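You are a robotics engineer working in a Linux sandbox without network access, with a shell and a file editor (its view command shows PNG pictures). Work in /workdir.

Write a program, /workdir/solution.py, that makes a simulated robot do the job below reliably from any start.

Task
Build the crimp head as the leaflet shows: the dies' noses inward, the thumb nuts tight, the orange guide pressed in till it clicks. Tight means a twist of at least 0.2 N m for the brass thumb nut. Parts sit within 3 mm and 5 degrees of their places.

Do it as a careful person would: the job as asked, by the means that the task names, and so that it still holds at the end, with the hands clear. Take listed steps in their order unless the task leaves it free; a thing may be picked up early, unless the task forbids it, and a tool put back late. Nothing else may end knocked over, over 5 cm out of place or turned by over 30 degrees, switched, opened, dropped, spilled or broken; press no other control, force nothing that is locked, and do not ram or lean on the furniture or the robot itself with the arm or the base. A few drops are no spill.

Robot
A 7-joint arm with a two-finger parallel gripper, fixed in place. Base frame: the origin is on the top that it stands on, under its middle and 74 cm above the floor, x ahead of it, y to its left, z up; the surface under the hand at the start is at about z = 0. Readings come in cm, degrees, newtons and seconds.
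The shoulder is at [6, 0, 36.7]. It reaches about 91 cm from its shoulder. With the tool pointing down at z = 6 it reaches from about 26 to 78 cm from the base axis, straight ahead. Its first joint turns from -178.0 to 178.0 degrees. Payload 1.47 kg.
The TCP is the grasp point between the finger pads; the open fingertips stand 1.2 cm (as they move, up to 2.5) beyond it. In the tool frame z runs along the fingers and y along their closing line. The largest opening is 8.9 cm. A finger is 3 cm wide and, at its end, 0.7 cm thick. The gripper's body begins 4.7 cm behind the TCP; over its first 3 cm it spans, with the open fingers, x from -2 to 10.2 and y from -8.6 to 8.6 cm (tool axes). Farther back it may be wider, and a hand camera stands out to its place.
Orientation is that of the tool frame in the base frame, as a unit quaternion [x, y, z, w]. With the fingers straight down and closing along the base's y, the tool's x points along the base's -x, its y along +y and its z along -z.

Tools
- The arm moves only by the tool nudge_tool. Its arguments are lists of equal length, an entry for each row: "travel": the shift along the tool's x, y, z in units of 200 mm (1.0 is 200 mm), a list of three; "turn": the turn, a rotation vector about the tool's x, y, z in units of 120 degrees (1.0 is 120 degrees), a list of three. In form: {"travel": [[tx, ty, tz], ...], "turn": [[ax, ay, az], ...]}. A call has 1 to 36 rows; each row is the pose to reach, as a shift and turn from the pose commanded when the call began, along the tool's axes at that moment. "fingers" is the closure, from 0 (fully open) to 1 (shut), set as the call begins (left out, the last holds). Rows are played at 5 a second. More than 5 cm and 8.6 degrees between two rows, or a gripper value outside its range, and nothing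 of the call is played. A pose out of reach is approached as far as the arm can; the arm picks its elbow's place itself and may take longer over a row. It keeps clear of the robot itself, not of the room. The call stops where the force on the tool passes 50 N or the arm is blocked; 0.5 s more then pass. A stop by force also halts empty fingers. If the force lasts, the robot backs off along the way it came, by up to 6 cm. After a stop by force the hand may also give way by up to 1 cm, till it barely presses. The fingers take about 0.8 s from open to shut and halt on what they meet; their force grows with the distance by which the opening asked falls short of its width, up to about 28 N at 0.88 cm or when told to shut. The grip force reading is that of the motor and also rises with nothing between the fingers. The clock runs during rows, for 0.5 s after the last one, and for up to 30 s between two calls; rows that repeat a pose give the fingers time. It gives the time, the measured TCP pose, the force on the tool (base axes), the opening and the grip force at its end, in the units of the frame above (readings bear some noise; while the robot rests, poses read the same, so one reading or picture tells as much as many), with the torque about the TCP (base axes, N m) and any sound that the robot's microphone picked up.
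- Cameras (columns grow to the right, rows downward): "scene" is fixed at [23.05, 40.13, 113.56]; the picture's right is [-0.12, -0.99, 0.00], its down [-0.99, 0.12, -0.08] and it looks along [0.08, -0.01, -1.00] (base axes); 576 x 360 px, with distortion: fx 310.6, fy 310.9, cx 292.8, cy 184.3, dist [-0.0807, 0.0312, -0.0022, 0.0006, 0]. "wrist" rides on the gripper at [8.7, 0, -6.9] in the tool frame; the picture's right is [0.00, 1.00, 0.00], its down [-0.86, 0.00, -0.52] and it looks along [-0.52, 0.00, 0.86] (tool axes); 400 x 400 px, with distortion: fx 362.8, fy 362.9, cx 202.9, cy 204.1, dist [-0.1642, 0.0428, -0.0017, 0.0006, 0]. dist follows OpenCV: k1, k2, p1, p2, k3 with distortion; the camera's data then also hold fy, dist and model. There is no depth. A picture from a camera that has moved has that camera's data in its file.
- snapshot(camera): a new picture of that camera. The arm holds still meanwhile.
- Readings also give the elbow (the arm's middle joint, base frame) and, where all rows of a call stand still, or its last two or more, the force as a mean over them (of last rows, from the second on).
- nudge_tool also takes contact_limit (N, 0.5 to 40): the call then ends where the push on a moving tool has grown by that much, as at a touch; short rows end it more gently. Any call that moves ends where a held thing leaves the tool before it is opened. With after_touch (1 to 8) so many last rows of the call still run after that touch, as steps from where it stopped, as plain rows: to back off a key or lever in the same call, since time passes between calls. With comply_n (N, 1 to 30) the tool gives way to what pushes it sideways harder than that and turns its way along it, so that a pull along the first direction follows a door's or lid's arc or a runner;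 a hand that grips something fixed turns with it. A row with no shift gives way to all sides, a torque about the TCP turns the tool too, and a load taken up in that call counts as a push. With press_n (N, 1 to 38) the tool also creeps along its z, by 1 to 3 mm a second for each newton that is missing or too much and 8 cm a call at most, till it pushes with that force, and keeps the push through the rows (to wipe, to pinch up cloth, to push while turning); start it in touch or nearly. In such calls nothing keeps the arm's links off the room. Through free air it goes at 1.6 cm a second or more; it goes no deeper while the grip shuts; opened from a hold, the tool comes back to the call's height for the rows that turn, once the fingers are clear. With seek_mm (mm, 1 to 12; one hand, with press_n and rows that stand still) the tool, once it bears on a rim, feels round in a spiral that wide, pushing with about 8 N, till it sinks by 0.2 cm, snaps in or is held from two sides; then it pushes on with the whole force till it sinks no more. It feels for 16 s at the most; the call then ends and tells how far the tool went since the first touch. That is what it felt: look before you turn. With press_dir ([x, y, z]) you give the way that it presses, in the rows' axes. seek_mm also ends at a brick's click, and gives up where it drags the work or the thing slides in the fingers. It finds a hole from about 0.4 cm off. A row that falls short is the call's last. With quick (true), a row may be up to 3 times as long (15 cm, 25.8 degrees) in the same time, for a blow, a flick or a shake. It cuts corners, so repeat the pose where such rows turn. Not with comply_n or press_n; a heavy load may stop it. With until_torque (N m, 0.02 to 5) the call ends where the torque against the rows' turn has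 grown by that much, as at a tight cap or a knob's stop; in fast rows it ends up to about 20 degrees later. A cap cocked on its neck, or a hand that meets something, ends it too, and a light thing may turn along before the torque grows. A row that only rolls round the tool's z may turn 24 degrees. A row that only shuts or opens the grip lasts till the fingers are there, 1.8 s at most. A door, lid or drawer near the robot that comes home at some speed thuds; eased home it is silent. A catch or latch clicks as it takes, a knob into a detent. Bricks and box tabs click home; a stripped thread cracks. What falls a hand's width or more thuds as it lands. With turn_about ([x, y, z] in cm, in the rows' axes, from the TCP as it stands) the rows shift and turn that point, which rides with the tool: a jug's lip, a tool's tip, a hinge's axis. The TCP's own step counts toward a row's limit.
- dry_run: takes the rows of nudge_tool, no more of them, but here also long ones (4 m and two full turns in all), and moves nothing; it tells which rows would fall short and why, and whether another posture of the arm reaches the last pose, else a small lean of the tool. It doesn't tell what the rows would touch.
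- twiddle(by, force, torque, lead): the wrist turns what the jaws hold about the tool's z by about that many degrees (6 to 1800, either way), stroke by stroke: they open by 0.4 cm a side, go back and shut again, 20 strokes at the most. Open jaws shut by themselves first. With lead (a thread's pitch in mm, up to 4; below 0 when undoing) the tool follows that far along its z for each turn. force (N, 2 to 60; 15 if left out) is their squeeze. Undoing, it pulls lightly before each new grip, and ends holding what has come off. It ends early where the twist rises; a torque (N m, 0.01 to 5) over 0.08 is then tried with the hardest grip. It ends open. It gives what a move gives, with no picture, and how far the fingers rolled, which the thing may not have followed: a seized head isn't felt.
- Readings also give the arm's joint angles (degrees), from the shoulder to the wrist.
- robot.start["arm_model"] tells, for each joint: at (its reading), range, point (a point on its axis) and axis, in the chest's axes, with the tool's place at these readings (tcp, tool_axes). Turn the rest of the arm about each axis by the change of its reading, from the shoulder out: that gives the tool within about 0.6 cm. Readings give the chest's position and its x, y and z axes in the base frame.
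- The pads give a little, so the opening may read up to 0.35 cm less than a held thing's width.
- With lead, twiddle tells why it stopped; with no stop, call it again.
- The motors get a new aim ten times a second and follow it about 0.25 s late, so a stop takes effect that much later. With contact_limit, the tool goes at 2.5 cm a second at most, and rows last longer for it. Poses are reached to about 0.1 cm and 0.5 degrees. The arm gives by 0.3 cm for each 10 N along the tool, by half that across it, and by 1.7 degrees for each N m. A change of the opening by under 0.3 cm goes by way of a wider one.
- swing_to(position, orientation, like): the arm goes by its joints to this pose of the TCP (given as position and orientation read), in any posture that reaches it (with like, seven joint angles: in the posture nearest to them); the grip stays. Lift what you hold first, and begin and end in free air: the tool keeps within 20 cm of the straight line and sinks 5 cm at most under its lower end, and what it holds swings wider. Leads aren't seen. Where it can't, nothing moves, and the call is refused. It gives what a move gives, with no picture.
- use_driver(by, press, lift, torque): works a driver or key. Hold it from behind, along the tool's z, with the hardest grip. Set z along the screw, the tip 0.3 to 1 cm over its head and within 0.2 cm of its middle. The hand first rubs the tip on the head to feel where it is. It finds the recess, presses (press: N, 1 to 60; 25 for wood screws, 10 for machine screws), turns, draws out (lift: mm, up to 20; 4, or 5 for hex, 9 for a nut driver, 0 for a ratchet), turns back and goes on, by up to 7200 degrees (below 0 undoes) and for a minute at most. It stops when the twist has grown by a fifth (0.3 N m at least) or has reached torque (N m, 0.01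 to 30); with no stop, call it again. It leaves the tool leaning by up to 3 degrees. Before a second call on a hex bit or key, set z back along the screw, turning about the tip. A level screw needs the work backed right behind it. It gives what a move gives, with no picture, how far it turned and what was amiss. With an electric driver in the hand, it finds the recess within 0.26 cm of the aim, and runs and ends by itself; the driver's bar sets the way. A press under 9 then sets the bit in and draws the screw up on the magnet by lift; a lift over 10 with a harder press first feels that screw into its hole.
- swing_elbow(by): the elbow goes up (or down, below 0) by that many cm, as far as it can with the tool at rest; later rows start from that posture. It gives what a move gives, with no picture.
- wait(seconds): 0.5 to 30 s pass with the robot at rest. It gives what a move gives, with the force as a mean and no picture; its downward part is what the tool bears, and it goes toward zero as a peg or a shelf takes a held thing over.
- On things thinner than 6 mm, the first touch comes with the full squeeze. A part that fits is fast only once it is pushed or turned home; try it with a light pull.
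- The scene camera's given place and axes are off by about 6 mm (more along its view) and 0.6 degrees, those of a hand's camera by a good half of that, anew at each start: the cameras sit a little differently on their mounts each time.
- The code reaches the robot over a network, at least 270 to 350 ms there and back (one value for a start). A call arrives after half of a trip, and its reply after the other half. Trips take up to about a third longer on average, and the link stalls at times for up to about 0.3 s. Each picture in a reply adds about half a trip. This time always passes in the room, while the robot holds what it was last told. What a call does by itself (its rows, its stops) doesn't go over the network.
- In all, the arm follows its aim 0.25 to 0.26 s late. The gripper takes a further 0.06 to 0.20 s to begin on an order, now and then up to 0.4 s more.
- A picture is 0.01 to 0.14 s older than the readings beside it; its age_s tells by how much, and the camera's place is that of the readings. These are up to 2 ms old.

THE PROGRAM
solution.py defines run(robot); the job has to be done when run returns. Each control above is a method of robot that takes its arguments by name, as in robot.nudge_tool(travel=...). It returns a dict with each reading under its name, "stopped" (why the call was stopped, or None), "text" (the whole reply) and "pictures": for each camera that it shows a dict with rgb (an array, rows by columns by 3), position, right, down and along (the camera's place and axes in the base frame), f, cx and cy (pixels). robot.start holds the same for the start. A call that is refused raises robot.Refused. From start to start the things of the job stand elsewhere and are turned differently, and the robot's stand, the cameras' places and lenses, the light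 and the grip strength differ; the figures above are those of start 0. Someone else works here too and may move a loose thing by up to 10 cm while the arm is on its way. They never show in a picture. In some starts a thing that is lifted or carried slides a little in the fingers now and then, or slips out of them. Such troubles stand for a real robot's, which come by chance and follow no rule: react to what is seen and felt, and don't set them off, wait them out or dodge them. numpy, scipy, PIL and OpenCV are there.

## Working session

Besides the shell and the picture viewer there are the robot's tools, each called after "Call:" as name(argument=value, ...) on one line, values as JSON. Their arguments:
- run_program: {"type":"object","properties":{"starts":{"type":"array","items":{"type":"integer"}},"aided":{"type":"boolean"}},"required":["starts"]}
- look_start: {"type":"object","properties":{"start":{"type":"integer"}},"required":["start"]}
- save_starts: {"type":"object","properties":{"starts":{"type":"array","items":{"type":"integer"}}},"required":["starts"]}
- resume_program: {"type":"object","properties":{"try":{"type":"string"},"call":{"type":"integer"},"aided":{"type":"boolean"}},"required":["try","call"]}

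Start 0 reads:
time: 0.0
position: [39.16, 0.12, 37.23]
orientation: [0.0, 1.0, 0.0, 0.0]
wrist_force: [-0.1, -0.1, -0.2]
torque: [0.04, -0.01, 0.05]
width: 8.88
finger_force: 0.0
joint angles: [42.3, -35.5, -33.5, 135.5, -19.3, 76.0, -161.2]
elbow: [-2.01, -11.47, 62.91]
chest position: [0.01, -0.0, 36.71]
chest axes: [[1.0, -0.0002, 0.0], [0.0002, 1.0, 0.0], [0.0, 0.0, 1.0]]
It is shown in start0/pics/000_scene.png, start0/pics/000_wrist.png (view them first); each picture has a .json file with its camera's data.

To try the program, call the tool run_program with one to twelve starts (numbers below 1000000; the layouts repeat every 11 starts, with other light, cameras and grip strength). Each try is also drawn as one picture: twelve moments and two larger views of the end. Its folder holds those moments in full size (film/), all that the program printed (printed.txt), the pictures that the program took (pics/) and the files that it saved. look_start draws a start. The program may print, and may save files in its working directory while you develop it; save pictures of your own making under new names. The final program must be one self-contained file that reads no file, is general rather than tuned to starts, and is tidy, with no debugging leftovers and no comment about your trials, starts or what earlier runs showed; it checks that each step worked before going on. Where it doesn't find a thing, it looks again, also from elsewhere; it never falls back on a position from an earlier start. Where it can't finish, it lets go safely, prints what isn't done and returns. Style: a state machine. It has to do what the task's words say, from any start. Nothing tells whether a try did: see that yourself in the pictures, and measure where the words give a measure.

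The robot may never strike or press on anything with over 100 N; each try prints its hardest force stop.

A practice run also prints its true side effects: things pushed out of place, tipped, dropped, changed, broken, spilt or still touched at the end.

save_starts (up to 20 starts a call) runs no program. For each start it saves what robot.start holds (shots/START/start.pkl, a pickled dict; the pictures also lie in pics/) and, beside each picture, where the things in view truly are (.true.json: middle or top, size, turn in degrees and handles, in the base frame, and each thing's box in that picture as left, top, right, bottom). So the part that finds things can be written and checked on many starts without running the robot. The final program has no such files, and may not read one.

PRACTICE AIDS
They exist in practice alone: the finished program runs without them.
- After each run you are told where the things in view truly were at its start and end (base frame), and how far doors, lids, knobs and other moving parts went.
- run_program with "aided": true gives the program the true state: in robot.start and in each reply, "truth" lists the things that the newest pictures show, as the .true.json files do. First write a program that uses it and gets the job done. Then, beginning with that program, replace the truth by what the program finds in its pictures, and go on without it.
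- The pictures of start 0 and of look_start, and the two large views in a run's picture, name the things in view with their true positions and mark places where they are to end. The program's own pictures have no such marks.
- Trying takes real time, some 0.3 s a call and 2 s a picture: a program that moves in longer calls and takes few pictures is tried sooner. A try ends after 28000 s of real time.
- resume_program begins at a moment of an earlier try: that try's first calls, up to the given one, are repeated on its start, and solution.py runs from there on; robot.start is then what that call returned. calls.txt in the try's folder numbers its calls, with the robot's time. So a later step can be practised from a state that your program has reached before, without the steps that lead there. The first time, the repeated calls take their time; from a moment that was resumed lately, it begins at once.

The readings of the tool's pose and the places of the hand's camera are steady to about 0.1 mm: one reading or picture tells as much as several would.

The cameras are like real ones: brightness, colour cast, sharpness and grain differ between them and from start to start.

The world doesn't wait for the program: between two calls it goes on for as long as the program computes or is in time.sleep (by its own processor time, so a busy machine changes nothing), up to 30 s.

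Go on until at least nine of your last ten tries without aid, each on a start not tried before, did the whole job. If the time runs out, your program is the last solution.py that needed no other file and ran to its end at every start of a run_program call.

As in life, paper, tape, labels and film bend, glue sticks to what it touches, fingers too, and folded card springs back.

```bash
cd /workdir; ls -laR . | head -50; cat start0/pics/*.json; nproc; python3 -c "import cv2, scipy, numpy; print(cv2.__version__, scipy.__version__, numpy.__version__)"
```

```text
.:
total 16
drwxr-xr-x  4 agent agent 4096 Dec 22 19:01 .
drwxr-xr-x 22 root  root  4096 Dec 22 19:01 ..
drwxr-xr-x  2 agent agent 4096 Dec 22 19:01 pics
drwxr-xr-x  3 agent agent 4096 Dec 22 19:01 start0

./pics:
total 8
drwxr-xr-x 2 agent agent 4096 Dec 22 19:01 .
drwxr-xr-x 4 agent agent 4096 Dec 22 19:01 ..

./start0:
total 12
drwxr-xr-x 3 agent agent 4096 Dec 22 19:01 .
drwxr-xr-x 4 agent agent 4096 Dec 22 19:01 ..
drwxr-xr-x 2 agent agent 4096 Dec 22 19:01 pics

./start0/pics:
total 508
drwxr-xr-x 2 agent agent   4096 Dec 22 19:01 .
drwxr-xr-x 3 agent agent   4096 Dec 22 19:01 ..
-rw-r--r-- 1 agent agent    276 Jan  1  1970 000_scene.json
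-rw-r--r-- 1 agent agent 281167 Jan  1  1970 000_scene.png
-rw-r--r-- 1 agent agent    270 Jan  1  1970 000_wrist.json
-rw-r--r-- 1 agent agent 220978 Jan  1  1970 000_wrist.png
{"position": [23.05, 40.13, 113.56], "right": [-0.1227, -0.9924, 0.0], "down": [-0.9893, 0.1223, -0.0799], "along": [0.0793, -0.0098, -0.9968], "f": 310.6, "cx": 292.8, "cy": 184.3, "fy": 310.9, "dist": [-0.0807, 0.0312, -0.0022, 0.0006, 0], "model": "radial", "age_s": 0.044}{"position": [30.6, 0.06, 44.13], "right": [0.0003, 1.0, -0.0008], "down": [0.8561, 0.0001, 0.5167], "along": [0.5167, -0.0008, -0.8561], "f": 362.8, "cx": 202.9, "cy": 204.1, "fy": 362.9, "dist": [-0.1642, 0.0428, -0.0017, 0.0006, 0], "model": "radial", "age_s": 0.032}2
4.12.0 1.16.1 2.3.5
```

View /workdir/start0/pics/000_scene.png

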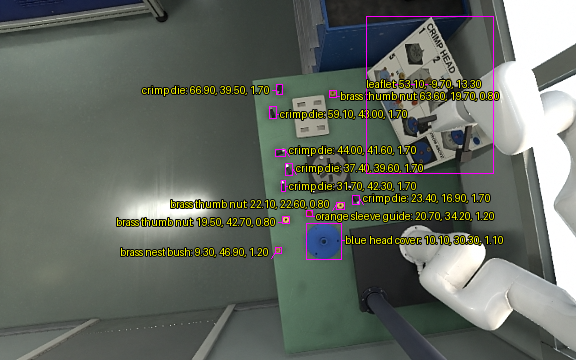

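View /workdir/start0/pics/000_wrist.png

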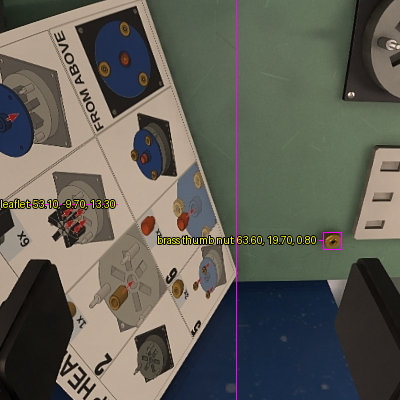

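Call:
save_starts(starts=[0,1,2,3,4,5,6,7,8,9,10])

```text
shots/0: start.pkl, pics/000_scene.true.json, pics/000_wrist.true.json
shots/1: start.pkl, pics/000_scene.true.json, pics/000_wrist.true.json
shots/2: start.pkl, pics/000_scene.true.json, pics/000_wrist.true.json
shots/3: start.pkl, pics/000_scene.true.json, pics/000_wrist.true.json
shots/4: start.pkl, pics/000_scene.true.json, pics/000_wrist.true.json
shots/5: start.pkl, pics/000_scene.true.json, pics/000_wrist.true.json
shots/6: start.pkl, pics/000_scene.true.json, pics/000_wrist.true.json
shots/7: start.pkl, pics/000_scene.true.json, pics/000_wrist.true.json
shots/8: start.pkl, pics/000_scene.true.json, pics/000_wrist.true.json
shots/9: start.pkl, pics/000_scene.true.json, pics/000_wrist.true.json
shots/10: start.pkl, pics/000_scene.true.json, pics/000_wrist.true.json
```

Call:
look_start(start=1)

```text
time: 0.0
position: [44.15, -0.68, 31.37]
orientation: [0.001, 1.0, 0.0, 0.0]
wrist_force: [0.5, -1.1, 0.0]
torque: [-0.02, -0.03, 0.01]
width: 8.89
finger_force: 0.1
joint angles: [-96.2, 56.6, 114.5, 131.5, -49.8, 84.0, -139.4]
elbow: [7.85, -23.56, 54.6]
chest position: [0.0, -0.01, 36.68]
chest axes: [[1.0, -0.0002, 0.0], [0.0002, 1.0, 0.0], [0.0, 0.0, 1.0]]
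pictures: runs/002_start1/pics/000_scene.png, runs/002_start1/pics/000_wrist.png
```

```bash
cd /workdir; ls -R shots/0 runs; cat shots/0/pics/*.true.json; python3 -c "
import pickle
d=pickle.load(open('shots/0/start.pkl','rb'))
for k,v in d.items():
    if k=='pictures':
        for kk,vv in v.items(): print(kk,{a:(b if a!='rgb' else b.shape) for a,b in vv.items()})
    else: print(k,':',v)
"
```

```text
runs:
002_start1

runs/002_start1:
pics

runs/002_start1/pics:
000_scene.json
000_scene.png
000_wrist.json
000_wrist.png

shots/0:
pics
start.pkl

shots/0/pics:
000_scene.json
000_scene.png
000_scene.true.json
000_wrist.json
000_wrist.png
000_wrist.true.json
{"time_s": 0.0, "things": [{"name": "brass nest bush", "centre": [9.3, 46.9, 1.2], "size": [2.0, 2.0, 2.3], "yaw": -53.0, "tilt": 0, "foot_top_z": [0.0, 2.3], "box": [275, 247, 281, 253]}, {"name": "crimp die", "centre": [59.1, 43.0, 1.7], "size": [3.6, 1.2, 3.4], "yaw": -167.0, "tilt": 0, "foot_top_z": [0.0, 3.4], "box": [269, 106, 276, 118]}, {"name": "crimp die", "centre": [31.7, 42.3, 1.7], "size": [3.6, 1.2, 3.4], "yaw": 179.0, "tilt": 0, "foot_top_z": [0.0, 3.4], "box": [281, 180, 285, 191]}, {"name": "crimp die", "centre": [66.9, 39.5, 1.7], "size": [3.6, 1.2, 3.4], "yaw": -27.0, "tilt": 0, "foot_top_z": [0.0, 3.4], "box": [276, 84, 282, 94]}, {"name": "crimp die", "centre": [44.0, 41.6, 1.7], "size": [3.6, 1.2, 3.4], "yaw": 104.0, "tilt": 0, "foot_top_z": [0.0, 3.4], "box": [275, 149, 285, 156]}, {"name": "crimp die", "centre": [37.4, 39.6, 1.7], "size": [3.6, 1.2, 3.4], "yaw": -161.0, "tilt": 0, "foot_top_z": [0.0, 3.4], "box": [285, 163, 292, 175]}, {"name": "crimp die", "centre": [23.4, 16.9, 1.7], "size": [3.6, 1.2, 3.4], "yaw": 21.0, "tilt": 0, "foot_top_z": [0.0, 3.4], "box": [352, 195, 359, 204]}, {"name":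 "blue head cover", "centre": [10.1, 30.3, 1.1], "size": [12.8, 12.8, 2.2], "yaw": 174.0, "tilt": 0, "foot_top_z": [0.0, 2.2], "box": [306, 223, 341, 259]}, {"name": "brass thumb nut", "centre": [63.6, 19.7, 0.8], "size": [2.6, 2.6, 1.6], "yaw": -109.0, "tilt": 0, "foot_top_z": [0.0, 1.6], "box": [329, 90, 336, 97]}, {"name": "brass thumb nut", "centre": [22.1, 22.6, 0.8], "size": [2.6, 2.6, 1.6], "yaw": -112.0, "tilt": 0, "foot_top_z": [0.0, 1.6], "box": [336, 202, 344, 209]}, {"name": "brass thumb nut", "centre": [19.5, 42.7, 0.8], "size": [2.6, 2.6, 1.6], "yaw": 85.0, "tilt": 0, "foot_top_z": [0.0, 1.6], "box": [282, 216, 289, 223]}, {"name": "orange sleeve guide", "centre": [20.7, 34.2, 1.2], "size": [2.2, 2.2, 2.4], "yaw": -44.0, "tilt": 0, "foot_top_z": [0.0, 2.4], "box": [306, 210, 312, 216]}, {"name": "leaflet", "centre": [53.1, -9.7, 13.3], "size": [42.0, 19.3, 26.5], "yaw": -163.0, "tilt": 0, "foot_top_z": [0.0, 26.5], "box": [366, 16, 493, 173]}]}{"time_s": 0.0, "things": [{"name": "brass nest bush", "centre": [9.3, 46.9, 1.2], "size": [2.0, 2.0, 2.3], "yaw": -53.0, "tilt": 0, "foot_top_z": [0.0, 2.3]}, {"name": "crimp die", "centre": [59.1, 43.0, 1.7], "size": [3.6, 1.2, 3.4], "yaw": -167.0, "tilt": 0, "foot_top_z": [0.0, 3.4]}, {"name": "crimp die", "centre": [31.7, 42.3, 1.7], "size": [3.6, 1.2, 3.4], "yaw": 179.0, "tilt": 0, "foot_top_z": [0.0, 3.4]}, {"name": "crimp die", "centre": [66.9, 39.5, 1.7], "size": [3.6, 1.2, 3.4], "yaw": -27.0, "tilt": 0, "foot_top_z": [0.0, 3.4]}, {"name": "crimp die", "centre": [44.0, 41.6, 1.7], "size": [3.6, 1.2, 3.4], "yaw": 104.0, "tilt": 0, "foot_top_z": [0.0, 3.4]}, {"name": "crimp die", "centre": [37.4, 39.6, 1.7], "size": [3.6, 1.2, 3.4], "yaw": -161.0, "tilt": 0, "foot_top_z": [0.0, 3.4]}, {"name": "crimp die", "centre":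 [23.4, 16.9, 1.7], "size": [3.6, 1.2, 3.4], "yaw": 21.0, "tilt": 0, "foot_top_z": [0.0, 3.4]}, {"name": "blue head cover", "centre": [10.1, 30.3, 1.1], "size": [12.8, 12.8, 2.2], "yaw": 174.0, "tilt": 0, "foot_top_z": [0.0, 2.2]}, {"name": "brass thumb nut", "centre": [63.6, 19.7, 0.8], "size": [2.6, 2.6, 1.6], "yaw": -109.0, "tilt": 0, "foot_top_z": [0.0, 1.6], "box": [323, 232, 341, 249]}, {"name": "brass thumb nut", "centre": [22.1, 22.6, 0.8], "size": [2.6, 2.6, 1.6], "yaw": -112.0, "tilt": 0, "foot_top_z": [0.0, 1.6]}, {"name": "brass thumb nut", "centre": [19.5, 42.7, 0.8], "size": [2.6, 2.6, 1.6], "yaw": 85.0, "tilt": 0, "foot_top_z": [0.0, 1.6]}, {"name": "orange sleeve guide", "centre": [20.7, 34.2, 1.2], "size": [2.2, 2.2, 2.4], "yaw": -44.0, "tilt": 0, "foot_top_z": [0.0, 2.4]}, {"name": "leaflet", "centre": [53.1, -9.7, 13.3], "size": [42.0, 19.3, 26.5], "yaw": -163.0, "tilt": 0, "foot_top_z": [0.0, 26.5], "box": [-2, -11, 236, 418]}]}stopped : None
text : time: 0.0
position: [39.16, 0.12, 37.23]
orientation: [0.0, 1.0, 0.0, 0.0]
wrist_force: [-0.1, -0.1, -0.2]
torque: [0.04, -0.01, 0.05]
width: 8.88
finger_force: 0.0
joint angles: [42.3, -35.5, -33.5, 135.5, -19.3, 76.0, -161.2]
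elbow: [-2.01, -11.47, 62.91]
chest position: [0.01, -0.0, 36.71]
chest axes: [[1.0, -0.0002, 0.0], [0.0002, 1.0, 0.0], [0.0, 0.0, 1.0]]
time : 0.0
position : [39.16, 0.12, 37.23]
orientation : [0.0, 1.0, 0.0, 0.0]
wrist_force : [-0.1, -0.1, -0.2]
torque : [0.04, -0.01, 0.05]
width : 8.88
finger_force : 0.0
joint angles : [42.3, -35.5, -33.5, 135.5, -19.3, 76.0, -161.2]
elbow : [-2.01, -11.47, 62.91]
chest position : [0.01, -0.0, 36.71]
chest axes : [[1.0, -0.0002, 0.0], [0.0002, 1.0, 0.0], [0.0, 0.0, 1.0]]
scene {'position': array([ 23.05,  40.13, 113.56]), 'right': array([-0.1227, -0.9924,  0.    ]), 'down': array([-0.9893,  0.1223, -0.0799]), 'along': array([ 0.0793, -0.0098, -0.9968]), 'f': 310.6, 'cx': 292.8, 'cy': 184.3, 'fy': 310.9, 'dist': array([-0.0807,  0.0312, -0.0022,  0.0006,  0.    ]), 'model': 'radial', 'age_s': 0.044, 'rgb': (360, 576, 3)}
wrist {'position': array([30.6 ,  0.06, 44.13]), 'right': array([ 3.e-04,  1.e+00, -8.e-04]), 'down': array([8.561e-01, 1.000e-04, 5.167e-01]), 'along': array([ 5.167e-01, -8.000e-04, -8.561e-01]), 'f': 362.8, 'cx': 202.9, 'cy': 204.1, 'fy': 362.9, 'dist': array([-0.1642,  0.0428, -0.0017,  0.0006,  0.    ]), 'model': 'radial', 'age_s': 0.032, 'rgb': (400, 400, 3)}
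arm_model : {'at': [42.29, -35.46, -33.5, 135.52, -19.25, 75.99, -161.19], 'range': [[-175.0, 175.0], [-116.0, 118.0], [-175.0, 175.0], [-3.0, 181.0], [-175.0, 175.0], [-95.0, 178.0], [-175.0, 175.0]], 'point': [[6.0, 0.0, 0.0], [6.0, 0.0, 0.0], [-6.57, -11.44, 23.87], [-1.99, -11.18, 26.41], [31.97, -2.32, 25.21], [31.97, -2.32, 25.21], [39.17, 0.13, 15.51]], 'axis': [[0.0, 0.0, 1.0], [-0.6729, 0.7397, 0.0], [-0.4291, -0.3904, 0.8145], [-0.2285, 0.9194, 0.3202], [0.9185, 0.3126, -0.2422], [-0.3222, 0.9467, 0.0003], [-0.0002, 0.0002, -1.0]], 'slides': [False, False, False, False, False, False, False], 'tcp': [39.16, 0.13, 0.53], 'tool_axes': [[-1.0, 0.0002, 0.0002], [0.0002, 1.0, 0.0002], [-0.0002, 0.0002, -1.0]]}
```

View /workdir/runs/002_start1/pics/000_scene.png

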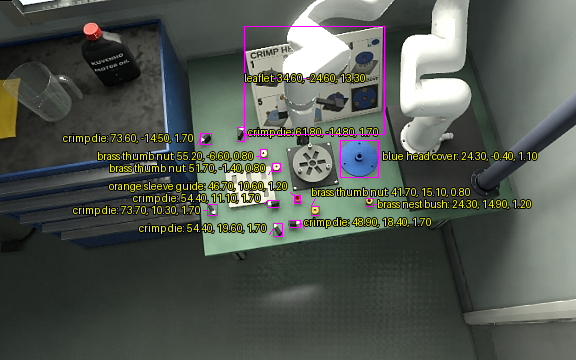

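View /workdir/runs/002_start1/pics/000_wrist.png

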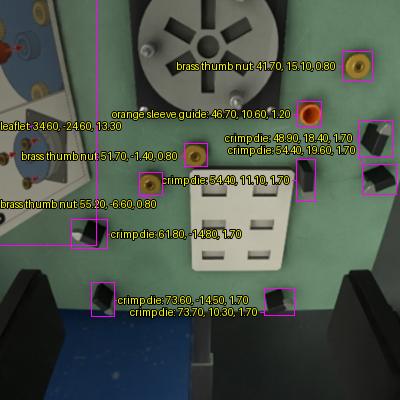

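```bash
cd /workdir; mkdir -p dev view; cat > dev/mont.py <<'E'
import cv2,numpy as np,pickle
S=[pickle.load(open(f'shots/{i}/start.pkl','rb')) for i in range(11)]
sc=[s['pictures']['scene']['rgb'][:,:,::-1].copy() for s in S]
wr=[s['pictures']['wrist']['rgb'][:,:,::-1].copy() for s in S]
for i in range(11):
    cv2.putText(sc[i],str(i),(5,25),0,1,(0,255,255),2);cv2.putText(wr[i],str(i),(5,25),0,1,(0,255,255),2)
    print(i,S[i]['position'],S[i]['orientation'],S[i]['joint angles'],S[i]['pictures']['scene']['position'],S[i]['pictures']['scene']['along'],S[i]['pictures']['scene']['f'],S[i]['pictures']['wrist']['f'],S[i]['pictures']['wrist']['position'], sc[i].shape, wr[i].shape)
sc.append(sc[0]*0);wr.append(wr[0]*0)
cv2.imwrite('view/sc.png',np.vstack([np.hstack(sc[i*3:i*3+3]) for i in range(4)]))
cv2.imwrite('view/wr.png',np.vstack([np.hstack(wr[i*4:i*4+4]) for i in range(3)]))
E
python3 dev/mont.py
```

```text
0 [39.16, 0.12, 37.23] [0.0, 1.0, 0.0, 0.0] [42.3, -35.5, -33.5, 135.5, -19.3, 76.0, -161.2] [ 23.05  40.13 113.56] [ 0.0793 -0.0098 -0.9968] 310.6 362.8 [30.6   0.06 44.13] (360, 576, 3) (400, 400, 3)
1 [44.15, -0.68, 31.37] [0.001, 1.0, 0.0, 0.0] [-96.2, 56.6, 114.5, 131.5, -49.8, 84.0, -139.4] [ 53.11  50.25 137.97] [-0.0483 -0.299  -0.953 ] 447.4 362.8 [35.38 -0.74 38.24] (360, 576, 3) (400, 400, 3)
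2 [41.85, 33.16, 34.07] [0.0, 1.0, 0.0, 0.0] [35.2, 3.3, 7.6, 110.8, -0.5, 65.9, -137.0] [ 44.63  30.71 102.91] [ 0.0544 -0.2996 -0.9525] 447.4 362.8 [33.14 33.24 40.98] (360, 576, 3) (400, 400, 3)
3 [37.87, 15.55, 32.2] [0.0, 1.0, 0.0, 0.0] [57.2, -25.1, -28.1, 139.2, -12.9, 63.9, -142.9] [ 24.35  70.51 101.78] [ 0.1494 -0.2684 -0.9516] 375.4 362.8 [29.33 15.58 39.1 ] (360, 576, 3) (400, 400, 3)
4 [30.3, 39.08, 28.75] [0.001, 1.0, 0.0, 0.001] [53.0, 0.7, 5.2, 123.0, -0.2, 56.3, -121.7] [109.7   67.17  65.17] [-0.638  -0.5124 -0.5749] 408.3 362.8 [21.73 39.1  35.64] (360, 576, 3) (400, 400, 3)
5 [46.22, 1.71, 26.75] [0.0, 1.0, 0.0, 0.0] [83.5, -36.0, -73.9, 134.0, -39.0, 63.6, -147.0] [69.6  52.83 98.34] [-0.2163 -0.2108 -0.9533] 307.1 362.8 [37.64  1.66 33.67] (360, 576, 3) (400, 400, 3)
6 [18.69, 47.99, 33.01] [0.0, 1.0, 0.0, 0.0] [69.1, 5.1, 6.3, 110.5, -0.6, 64.5, -104.3] [ 50.47  30.17 104.08] [-0.1605 -0.0894 -0.983 ] 410.5 362.8 [10.   48.14 39.9 ] (360, 576, 3) (400, 400, 3)
7 [14.46, 41.19, 31.34] [0.0, 1.0, 0.0, 0.0] [71.8, -8.4, 6.3, 128.4, 1.1, 59.9, -102.4] [ 61.72  56.28 136.15] [-0.1401 -0.1968 -0.9704] 447.0 362.8 [ 5.85 41.3  38.23] (360, 576, 3) (400, 400, 3)
8 [16.15, 38.22, 27.1] [0.0, 1.0, 0.0, 0.0] [68.7, -10.1, 6.3, 137.5, 1.4, 52.5, -106.0] [ 32.45  43.21 102.93] [ 0.0118 -0.1736 -0.9848] 347.7 362.8 [ 7.48 38.13 33.99] (360, 576, 3) (400, 400, 3)
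9 [25.65, 38.8, 36.4] [0.0, 1.0, 0.0, 0.0] [57.0, -7.9, 5.8, 119.4, 0.9, 68.5, -117.6] [ 34.66  58.61 108.27] [ 0.1737 -0.2299 -0.9576] 420.2 362.8 [17.01 38.9  43.33] (360, 576, 3) (400, 400, 3)
10 [45.62, 7.91, 28.13] [0.0, 1.0, 0.0, 0.0] [88.5, -31.5, -70.4, 133.1, -33.5, 63.0, -142.1] [ 44.23  48.23 100.15] [-0.0137 -0.2864 -0.958 ] 447.4 362.8 [36.84  7.96 35.01] (360, 576, 3) (400, 400, 3)
```

View /workdir/view/sc.png

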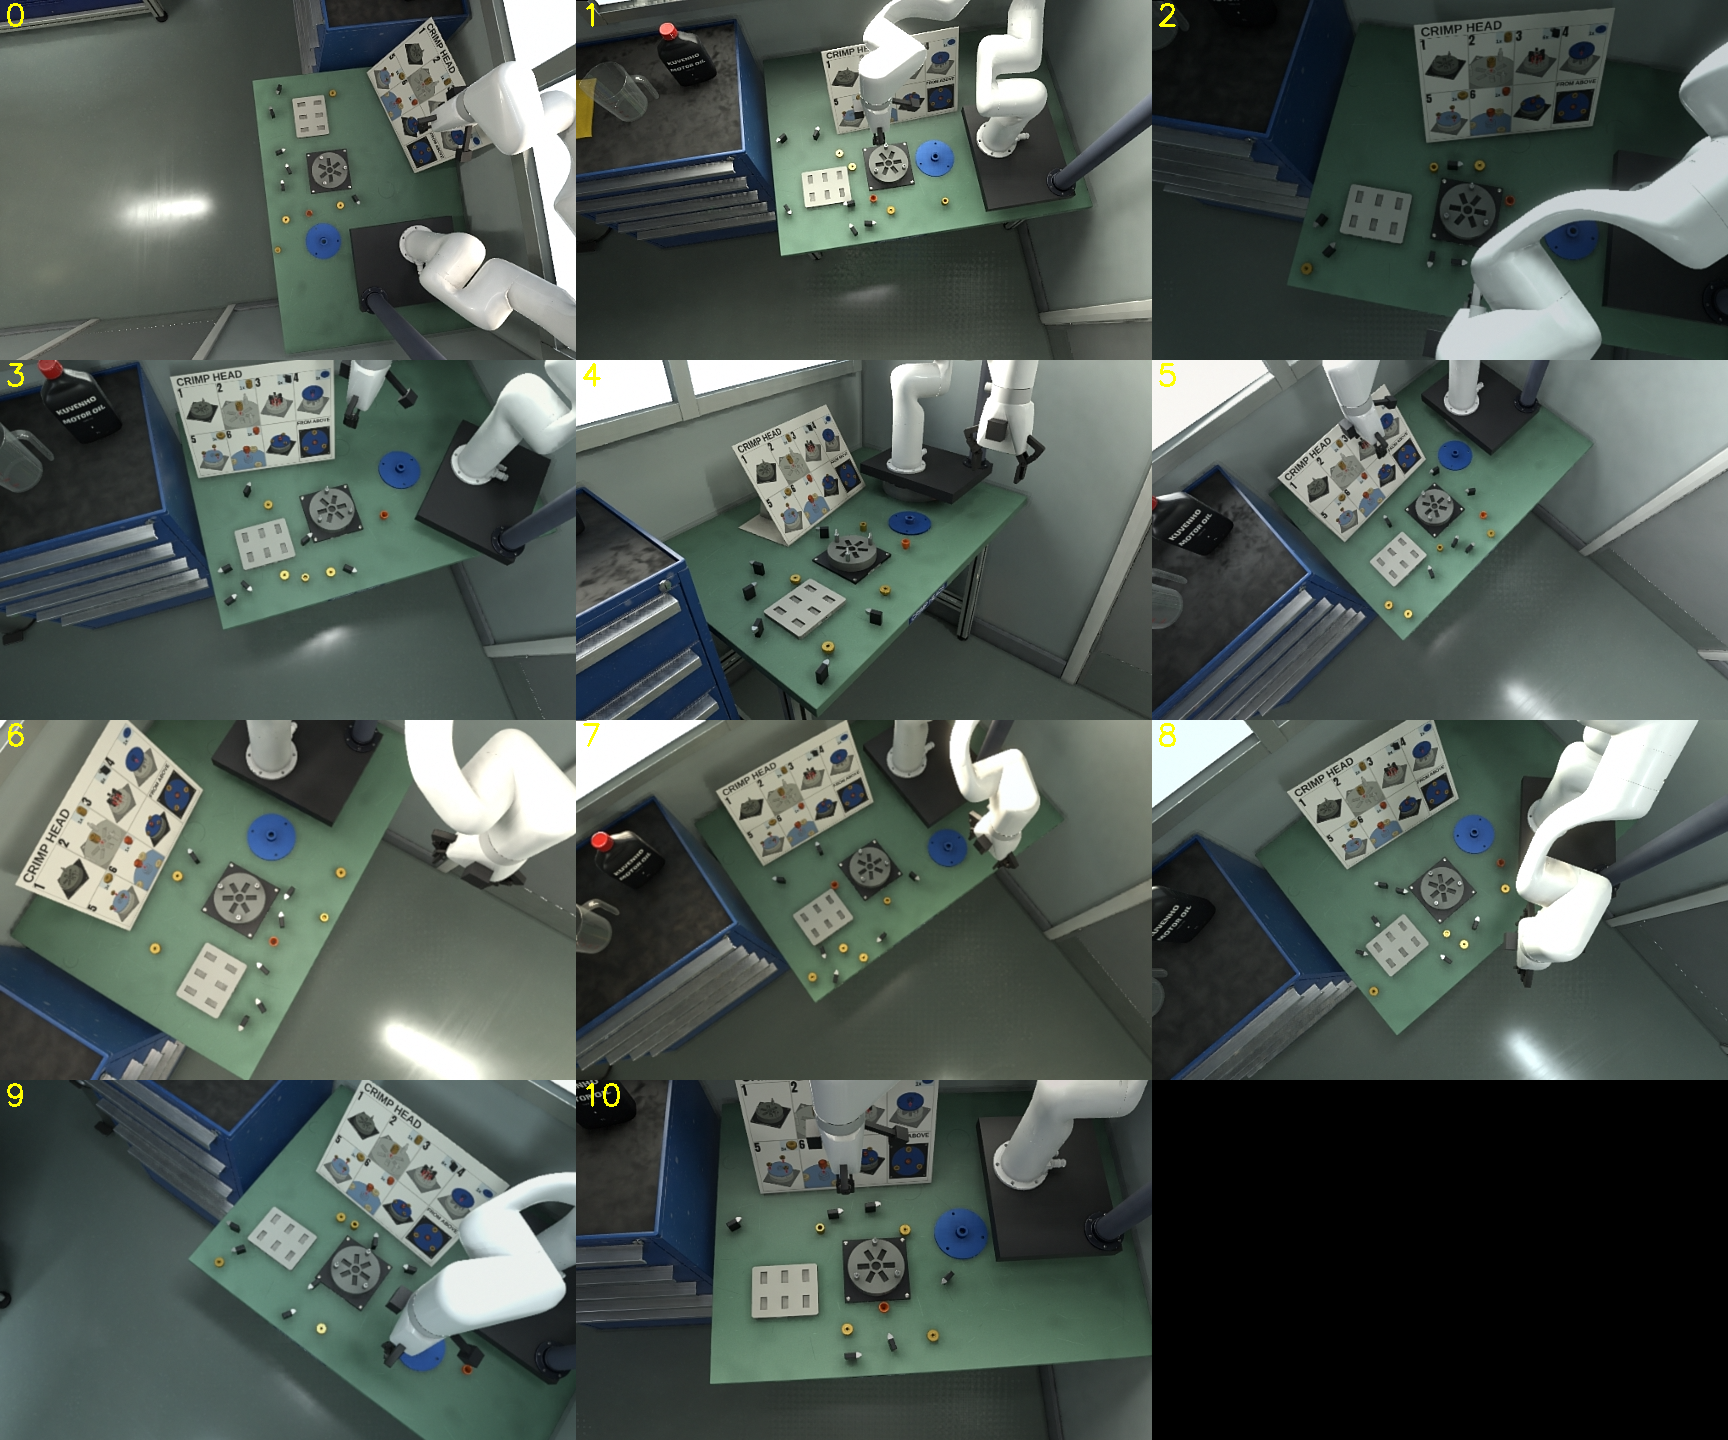

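View /workdir/view/wr.png

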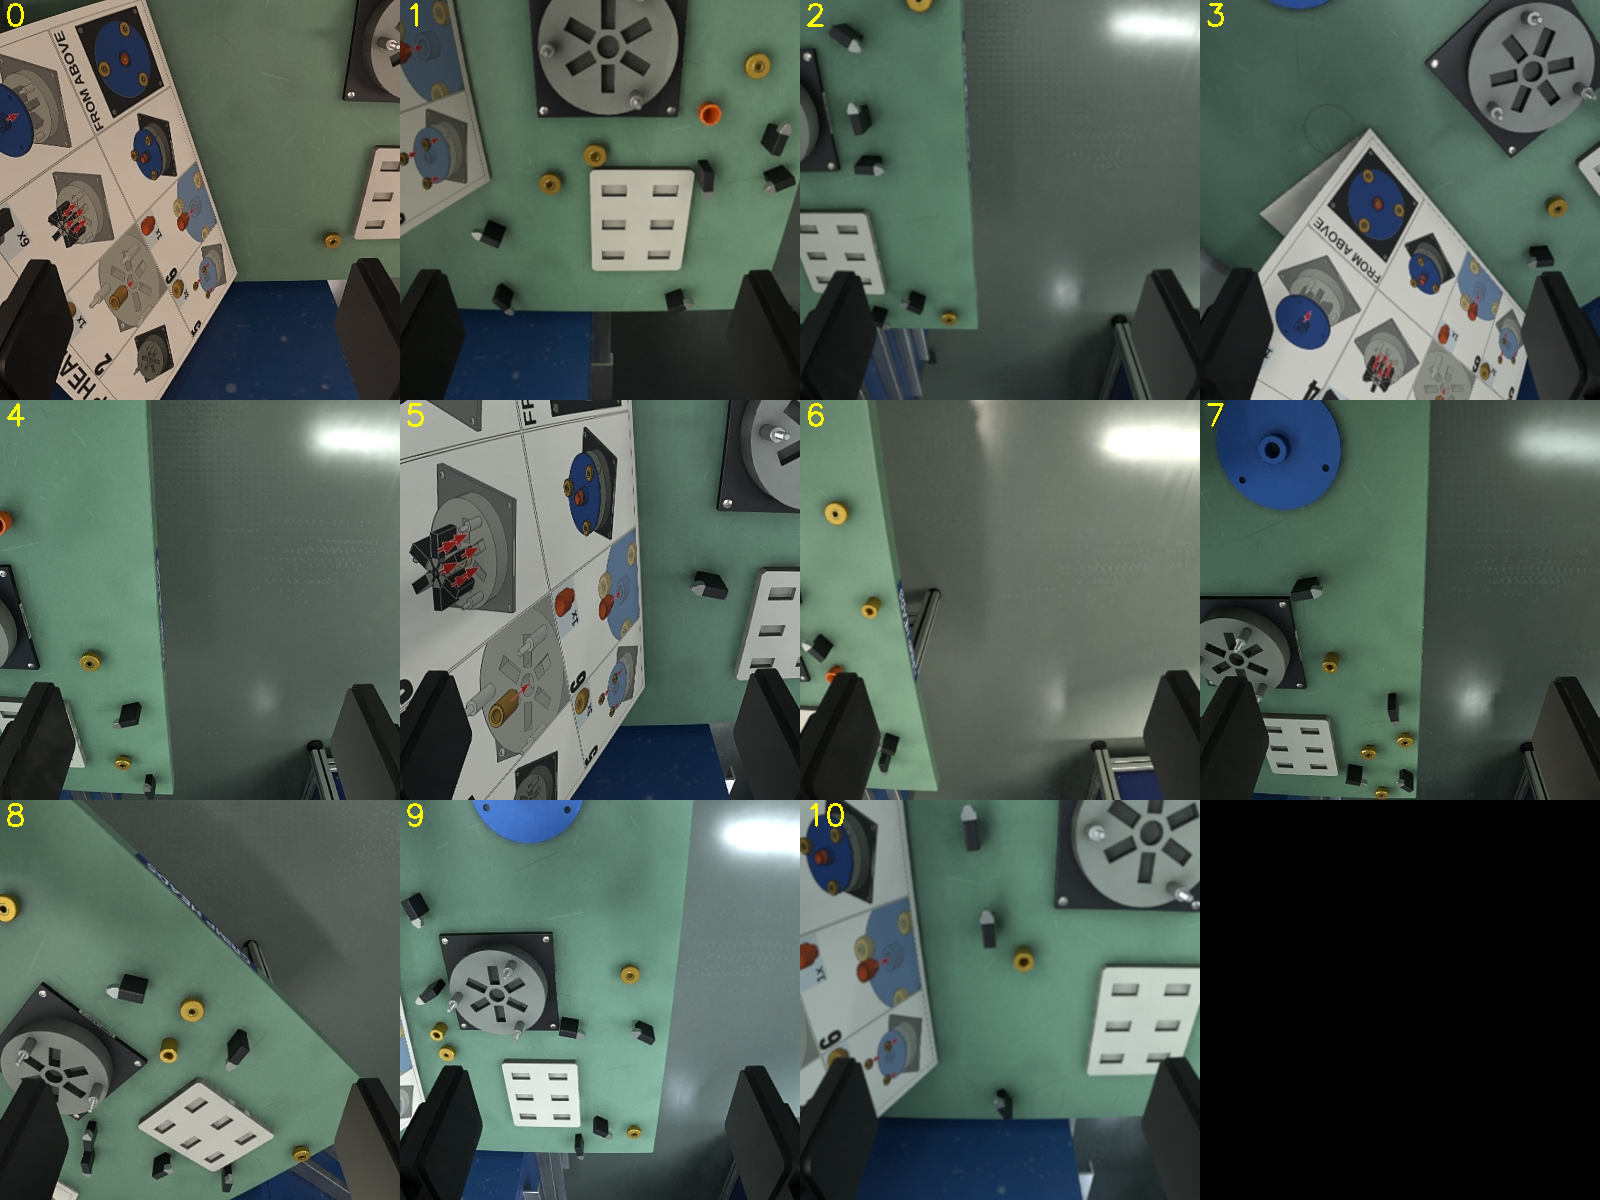

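```bash
cd /workdir; python3 - <<'E'
import json,numpy as np
for i in range(11):
    t=json.load(open(f'shots/{i}/pics/000_scene.true.json'))['things']
    print('---',i)
    for o in t:
        c=o['centre']
        print('  %-22s'%o['name'],c,o['size'],o['yaw'],o['tilt'],'r=%.0f'%np.hypot(c[0],c[1]),'az=%.0f'%np.degrees(np.arctan2(c[1],c[0])), {k:v for k,v in o.items() if k not in('name','centre','size','yaw','tilt','box','foot_top_z')})
E
```

```text
--- 0
  brass nest bush        [9.3, 46.9, 1.2] [2.0, 2.0, 2.3] -53.0 0 r=48 az=79 {}
  crimp die              [59.1, 43.0, 1.7] [3.6, 1.2, 3.4] -167.0 0 r=73 az=36 {}
  crimp die              [31.7, 42.3, 1.7] [3.6, 1.2, 3.4] 179.0 0 r=53 az=53 {}
  crimp die              [66.9, 39.5, 1.7] [3.6, 1.2, 3.4] -27.0 0 r=78 az=31 {}
  crimp die              [44.0, 41.6, 1.7] [3.6, 1.2, 3.4] 104.0 0 r=61 az=43 {}
  crimp die              [37.4, 39.6, 1.7] [3.6, 1.2, 3.4] -161.0 0 r=54 az=47 {}
  crimp die              [23.4, 16.9, 1.7] [3.6, 1.2, 3.4] 21.0 0 r=29 az=36 {}
  blue head cover        [10.1, 30.3, 1.1] [12.8, 12.8, 2.2] 174.0 0 r=32 az=72 {}
  brass thumb nut        [63.6, 19.7, 0.8] [2.6, 2.6, 1.6] -109.0 0 r=67 az=17 {}
  brass thumb nut        [22.1, 22.6, 0.8] [2.6, 2.6, 1.6] -112.0 0 r=32 az=46 {}
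  brass thumb nut        [19.5, 42.7, 0.8] [2.6, 2.6, 1.6] 85.0 0 r=47 az=65 {}
  orange sleeve guide    [20.7, 34.2, 1.2] [2.2, 2.2, 2.4] -44.0 0 r=40 az=59 {}
  leaflet                [53.1, -9.7, 13.3] [42.0, 19.3, 26.5] -163.0 0 r=54 az=-10 {}
--- 1
  brass nest bush        [24.3, 14.9, 1.2] [2.0, 2.0, 2.3] 161.0 0 r=29 az=32 {}
  crimp die              [54.4, 19.6, 1.7] [3.6, 1.2, 3.4] 115.0 0 r=58 az=20 {}
  crimp die              [54.4, 11.1, 1.7] [3.6, 1.2, 3.4] -175.0 0 r=56 az=12 {}
  crimp die              [73.6, -14.5, 1.7] [3.6, 1.2, 3.4] -143.0 0 r=75 az=-11 {}
  crimp die              [61.8, -14.8, 1.7] [3.6, 1.2, 3.4] 60.0 0 r=64 az=-13 {}
  crimp die              [73.7, 10.3, 1.7] [3.6, 1.2, 3.4] -63.0 0 r=74 az=8 {}
  crimp die              [48.9, 18.4, 1.7] [3.6, 1.2, 3.4] -11.0 0 r=52 az=21 {}
  blue head cover        [24.3, -0.4, 1.1] [12.8, 12.8, 2.2] 166.0 0 r=24 az=-1 {}
  brass thumb nut        [55.2, -6.6, 0.8] [2.6, 2.6, 1.6] 125.0 0 r=56 az=-7 {}
  brass thumb nut        [51.7, -1.4, 0.8] [2.6, 2.6, 1.6] -38.0 0 r=52 az=-2 {}
  brass thumb nut        [41.7, 15.1, 0.8] [2.6, 2.6, 1.6] 97.0 0 r=44 az=20 {}
  orange sleeve guide    [46.7, 10.6, 1.2] [2.2, 2.2, 2.4] 37.0 0 r=48 az=13 {}
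  leaflet                [34.6, -24.6, 13.3] [42.0, 19.3, 26.5] -177.0 0 r=42 az=-35 {}
--- 2
  brass nest bush        [54.5, -4.4, 1.2] [2.0, 2.0, 2.3] 55.0 0 r=55 az=-5 {}
  crimp die              [51.1, 17.5, 1.7] [3.6, 1.2, 3.4] -94.0 0 r=54 az=19 {}
  crimp die              [78.2, 13.5, 1.7] [3.6, 1.2, 3.4] -114.0 0 r=79 az=10 {}
  crimp die              [44.8, 17.0, 1.7] [3.6, 1.2, 3.4] 4.0 0 r=48 az=21 {}
  crimp die              [74.1, 19.4, 1.7] [3.6, 1.2, 3.4] 57.0 0 r=77 az=15 {}
  crimp die              [36.5, 17.4, 1.7] [3.6, 1.2, 3.4] -129.0 0 r=40 az=25 {}
  crimp die              [49.6, -5.7, 1.7] [3.6, 1.2, 3.4] 6.0 0 r=50 az=-7 {}
  blue head cover        [20.2, 5.3, 1.1] [12.8, 12.8, 2.2] -157.0 0 r=21 az=15 {}
  brass thumb nut        [78.7, 24.6, 0.8] [2.6, 2.6, 1.6] 89.0 0 r=82 az=17 {}
  brass thumb nut        [43.8, -6.9, 0.8] [2.6, 2.6, 1.6] 81.0 0 r=44 az=-9 {}
  brass thumb nut        [33.0, 25.0, 0.8] [2.6, 2.6, 1.6] -135.0 0 r=41 az=37 {}
  orange sleeve guide    [35.5, 0.7, 1.2] [2.2, 2.2, 2.4] 161.0 0 r=36 az=1 {}
--- 3
  brass nest bush        [32.6, 49.2, 1.2] [2.0, 2.0, 2.3] -79.0 0 r=59 az=56 {}
  crimp die              [45.0, 59.1, 1.7] [3.6, 1.2, 3.4] -13.0 0 r=74 az=53 {}
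  crimp die              [22.9, 41.4, 1.7] [3.6, 1.2, 3.4] 2.0 0 r=47 az=61 {}
  crimp die              [52.9, 58.0, 1.7] [3.6, 1.2, 3.4] -121.0 0 r=79 az=48 {}
  crimp die              [37.5, 39.3, 1.7] [3.6, 1.2, 3.4] 69.0 0 r=54 az=46 {}
  crimp die              [47.0, 64.2, 1.7] [3.6, 1.2, 3.4] 65.0 0 r=80 az=54 {}
  crimp die              [59.9, 34.2, 1.7] [3.6, 1.2, 3.4] 94.0 0 r=69 az=30 {}
  blue head cover        [23.5, 5.4, 1.1] [12.8, 12.8, 2.2] -82.0 0 r=24 az=13 {}
  brass thumb nut        [27.2, 44.4, 0.8] [2.6, 2.6, 1.6] -21.0 0 r=52 az=59 {}
  brass thumb nut        [52.3, 35.3, 0.8] [2.6, 2.6, 1.6] -61.0 0 r=63 az=34 {}
  brass thumb nut        [37.9, 51.2, 0.8] [2.6, 2.6, 1.6] -3.0 0 r=64 az=53 {}
  orange sleeve guide    [21.5, 22.1, 1.2] [2.2, 2.2, 2.4] -29.0 0 r=31 az=46 {}
  leaflet                [65.0, 17.1, 13.3] [42.0, 19.3, 26.5] -142.0 0 r=67 az=15 {}
--- 4
  brass nest bush        [32.4, 3.5, 1.2] [2.0, 2.0, 2.3] -92.0 0 r=33 az=6 {}
  crimp die              [59.6, 28.7, 1.7] [3.6, 1.2, 3.4] 108.0 0 r=66 az=26 {}
  crimp die              [77.0, 30.3, 1.7] [3.6, 1.2, 3.4] 10.0 0 r=83 az=21 {}
  crimp die              [42.5, -3.1, 1.7] [3.6, 1.2, 3.4] 134.0 0 r=43 az=-4 {}
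  crimp die              [78.0, 11.9, 1.7] [3.6, 1.2, 3.4] -149.0 0 r=79 az=9 {}
  crimp die              [71.1, 1.1, 1.7] [3.6, 1.2, 3.4] -5.0 0 r=71 az=1 {}
  crimp die              [64.6, -4.9, 1.7] [3.6, 1.2, 3.4] 108.0 0 r=65 az=-4 {}
  blue head cover        [20.9, 12.1, 1.1] [12.8, 12.8, 2.2] 175.0 0 r=24 az=30 {}
  brass thumb nut        [61.0, 5.4, 0.8] [2.6, 2.6, 1.6] -103.0 0 r=61 az=5 {}
  brass thumb nut        [71.8, 26.5, 0.8] [2.6, 2.6, 1.6] 64.0 0 r=77 az=20 {}
  brass thumb nut        [50.5, 25.1, 0.8] [2.6, 2.6, 1.6] 122.0 0 r=56 az=26 {}
  orange sleeve guide    [32.1, 18.3, 1.2] [2.2, 2.2, 2.4] -175.0 0 r=37 az=30 {}
--- 5
  brass nest bush        [48.9, 31.4, 1.2] [2.0, 2.0, 2.3] 144.0 0 r=58 az=33 {}
  crimp die              [54.7, 12.0, 1.7] [3.6, 1.2, 3.4] 78.0 0 r=56 az=12 {}
  crimp die              [43.8, 33.5, 1.7] [3.6, 1.2, 3.4] 15.0 0 r=55 az=37 {}
  crimp die              [26.9, 24.5, 1.7] [3.6, 1.2, 3.4] 144.0 0 r=36 az=42 {}
  crimp die              [41.9, 38.5, 1.7] [3.6, 1.2, 3.4] -3.0 0 r=57 az=43 {}
  crimp die              [56.8, 35.1, 1.7] [3.6, 1.2, 3.4] 64.0 0 r=67 az=32 {}
  crimp die              [30.0, 9.9, 1.7] [3.6, 1.2, 3.4] 169.0 0 r=32 az=18 {}
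  blue head cover        [19.0, 9.7, 1.1] [12.8, 12.8, 2.2] -179.0 0 r=21 az=27 {}
  brass thumb nut        [33.1, 40.0, 0.8] [2.6, 2.6, 1.6] 164.0 0 r=52 az=50 {}
  brass thumb nut        [71.1, 39.3, 0.8] [2.6, 2.6, 1.6] -61.0 0 r=81 az=29 {}
  brass thumb nut        [73.5, 33.0, 0.8] [2.6, 2.6, 1.6] -60.0 0 r=81 az=24 {}
  orange sleeve guide    [30.2, 33.8, 1.2] [2.2, 2.2, 2.4] -136.0 0 r=45 az=48 {}
  leaflet                [49.7, -4.5, 13.3] [42.0, 19.3, 26.5] -175.0 0 r=50 az=-5 {}
--- 6
  brass nest bush        [33.7, 30.8, 1.2] [2.0, 2.0, 2.3] -87.0 0 r=46 az=42 {}
  crimp die              [60.3, 27.7, 1.7] [3.6, 1.2, 3.4] 61.0 0 r=66 az=25 {}
  crimp die              [65.9, 26.2, 1.7] [3.6, 1.2, 3.4] -179.0 0 r=71 az=22 {}
  crimp die              [52.3, 23.7, 1.7] [3.6, 1.2, 3.4] 76.0 0 r=57 az=24 {}
  crimp die              [36.3, -6.3, 1.7] [3.6, 1.2, 3.4] 65.0 0 r=37 az=-10 {}
  crimp die              [39.6, 21.8, 1.7] [3.6, 1.2, 3.4] 35.0 0 r=45 az=29 {}
  crimp die              [32.8, 20.1, 1.7] [3.6, 1.2, 3.4] 173.0 0 r=38 az=32 {}
  blue head cover        [21.5, 8.4, 1.1] [12.8, 12.8, 2.2] -167.0 0 r=23 az=21 {}
  brass thumb nut        [42.7, -7.2, 0.8] [2.6, 2.6, 1.6] 102.0 0 r=43 az=-10 {}
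  brass thumb nut        [21.3, 29.0, 0.8] [2.6, 2.6, 1.6] -133.0 0 r=36 az=54 {}
  brass thumb nut        [61.3, -2.3, 0.8] [2.6, 2.6, 1.6] 91.0 0 r=61 az=-2 {}
  orange sleeve guide    [45.2, 22.7, 1.2] [2.2, 2.2, 2.4] -83.0 0 r=51 az=27 {}
--- 7
  brass nest bush        [37.0, 31.8, 1.2] [2.0, 2.0, 2.3] 148.0 0 r=49 az=41 {}
  crimp die              [45.4, 40.1, 1.7] [3.6, 1.2, 3.4] -169.0 0 r=61 az=41 {}
  crimp die              [25.5, 30.6, 1.7] [3.6, 1.2, 3.4] -79.0 0 r=40 az=50 {}
  crimp die              [62.3, 33.5, 1.7] [3.6, 1.2, 3.4] -107.0 0 r=71 az=28 {}
  crimp die              [44.3, 5.1, 1.7] [3.6, 1.2, 3.4] 81.0 0 r=45 az=7 {}
  crimp die              [63.4, 41.6, 1.7] [3.6, 1.2, 3.4] 43.0 0 r=76 az=33 {}
  crimp die              [60.5, 6.3, 1.7] [3.6, 1.2, 3.4] 140.0 0 r=61 az=6 {}
  blue head cover        [10.3, 28.8, 1.1] [12.8, 12.8, 2.2] -144.0 0 r=31 az=70 {}
  brass thumb nut        [56.6, 35.7, 0.8] [2.6, 2.6, 1.6] 98.0 0 r=67 az=32 {}
  brass thumb nut        [53.3, 41.7, 0.8] [2.6, 2.6, 1.6] -28.0 0 r=68 az=38 {}
  brass thumb nut        [69.2, 37.4, 0.8] [2.6, 2.6, 1.6] -100.0 0 r=79 az=28 {}
  orange sleeve guide    [47.3, 17.9, 1.2] [2.2, 2.2, 2.4] -131.0 0 r=51 az=21 {}
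--- 8
  brass nest bush        [33.0, 34.5, 1.2] [2.0, 2.0, 2.3] 119.0 0 r=48 az=46 {}
  crimp die              [57.2, 42.1, 1.7] [3.6, 1.2, 3.4] -9.0 0 r=71 az=36 {}
  crimp die              [32.6, 42.0, 1.7] [3.6, 1.2, 3.4] 150.0 0 r=53 az=52 {}
  crimp die              [24.7, 30.9, 1.7] [3.6, 1.2, 3.4] 75.0 0 r=40 az=51 {}
  crimp die              [47.3, 22.9, 1.7] [3.6, 1.2, 3.4] -8.0 0 r=53 az=26 {}
  crimp die              [54.0, 32.7, 1.7] [3.6, 1.2, 3.4] -50.0 0 r=63 az=31 {}
  crimp die              [53.9, 21.4, 1.7] [3.6, 1.2, 3.4] 177.0 0 r=58 az=22 {}
  blue head cover        [26.8, 2.6, 1.1] [12.8, 12.8, 2.2] 42.0 0 r=27 az=6 {}
  brass thumb nut        [52.9, 52.8, 0.8] [2.6, 2.6, 1.6] -44.0 0 r=75 az=45 {}
  brass thumb nut        [27.7, 37.2, 0.8] [2.6, 2.6, 1.6] -55.0 0 r=46 az=53 {}
  brass thumb nut        [16.3, 19.6, 0.8] [2.6, 2.6, 1.6] -116.0 0 r=25 az=50 {}
  orange sleeve guide    [18.2, 11.7, 1.2] [2.2, 2.2, 2.4] -46.0 0 r=22 az=33 {}
--- 9
  brass nest bush        [47.5, 14.3, 1.2] [2.0, 2.0, 2.3] 13.0 0 r=50 az=17 {}
  crimp die              [73.4, 34.7, 1.7] [3.6, 1.2, 3.4] -169.0 0 r=81 az=25 {}
  crimp die              [40.4, 14.9, 1.7] [3.6, 1.2, 3.4] 118.0 0 r=43 az=20 {}
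  crimp die              [46.4, 34.6, 1.7] [3.6, 1.2, 3.4] -102.0 0 r=58 az=37 {}
  crimp die              [46.8, 44.5, 1.7] [3.6, 1.2, 3.4] 60.0 0 r=65 az=44 {}
  crimp die              [67.9, 39.0, 1.7] [3.6, 1.2, 3.4] -123.0 0 r=78 az=30 {}
  crimp die              [28.8, 15.9, 1.7] [3.6, 1.2, 3.4] -161.0 0 r=33 az=29 {}
  blue head cover        [15.3, 30.6, 1.1] [12.8, 12.8, 2.2] -153.0 0 r=34 az=63 {}
  brass thumb nut        [51.8, 14.5, 0.8] [2.6, 2.6, 1.6] 84.0 0 r=54 az=16 {}
  brass thumb nut        [70.1, 44.7, 0.8] [2.6, 2.6, 1.6] 48.0 0 r=83 az=33 {}
  brass thumb nut        [38.1, 42.5, 0.8] [2.6, 2.6, 1.6] -137.0 0 r=57 az=48 {}
  orange sleeve guide    [2.8, 28.9, 1.2] [2.2, 2.2, 2.4] -98.0 0 r=29 az=84 {}
--- 10
  brass nest bush        [52.5, 9.6, 1.2] [2.0, 2.0, 2.3] -99.0 0 r=53 az=10 {}
  crimp die              [37.7, 37.2, 1.7] [3.6, 1.2, 3.4] 106.0 0 r=53 az=45 {}
  crimp die              [72.5, 7.4, 1.7] [3.6, 1.2, 3.4] 28.0 0 r=73 az=6 {}
  crimp die              [24.2, 23.6, 1.7] [3.6, 1.2, 3.4] -139.0 0 r=34 az=44 {}
  crimp die              [46.2, 39.6, 1.7] [3.6, 1.2, 3.4] 1.0 0 r=61 az=41 {}
  crimp die              [39.9, 4.9, 1.7] [3.6, 1.2, 3.4] 6.0 0 r=40 az=7 {}
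  crimp die              [48.7, 6.2, 1.7] [3.6, 1.2, 3.4] 4.0 0 r=49 az=7 {}
  blue head cover        [19.1, 12.2, 1.1] [12.8, 12.8, 2.2] -165.0 0 r=23 az=33 {}
  brass thumb nut        [47.2, 33.6, 0.8] [2.6, 2.6, 1.6] -39.0 0 r=58 az=35 {}
  brass thumb nut        [32.5, 11.0, 0.8] [2.6, 2.6, 1.6] 75.0 0 r=34 az=19 {}
  brass thumb nut        [28.4, 36.1, 0.8] [2.6, 2.6, 1.6] -59.0 0 r=46 az=52 {}
  orange sleeve guide    [38.8, 29.3, 1.2] [2.2, 2.2, 2.4] 73.0 0 r=49 az=37 {}
  leaflet                [46.1, -10.7, 13.3] [42.0, 19.3, 26.5] -179.0 0 r=47 az=-13 {}
```

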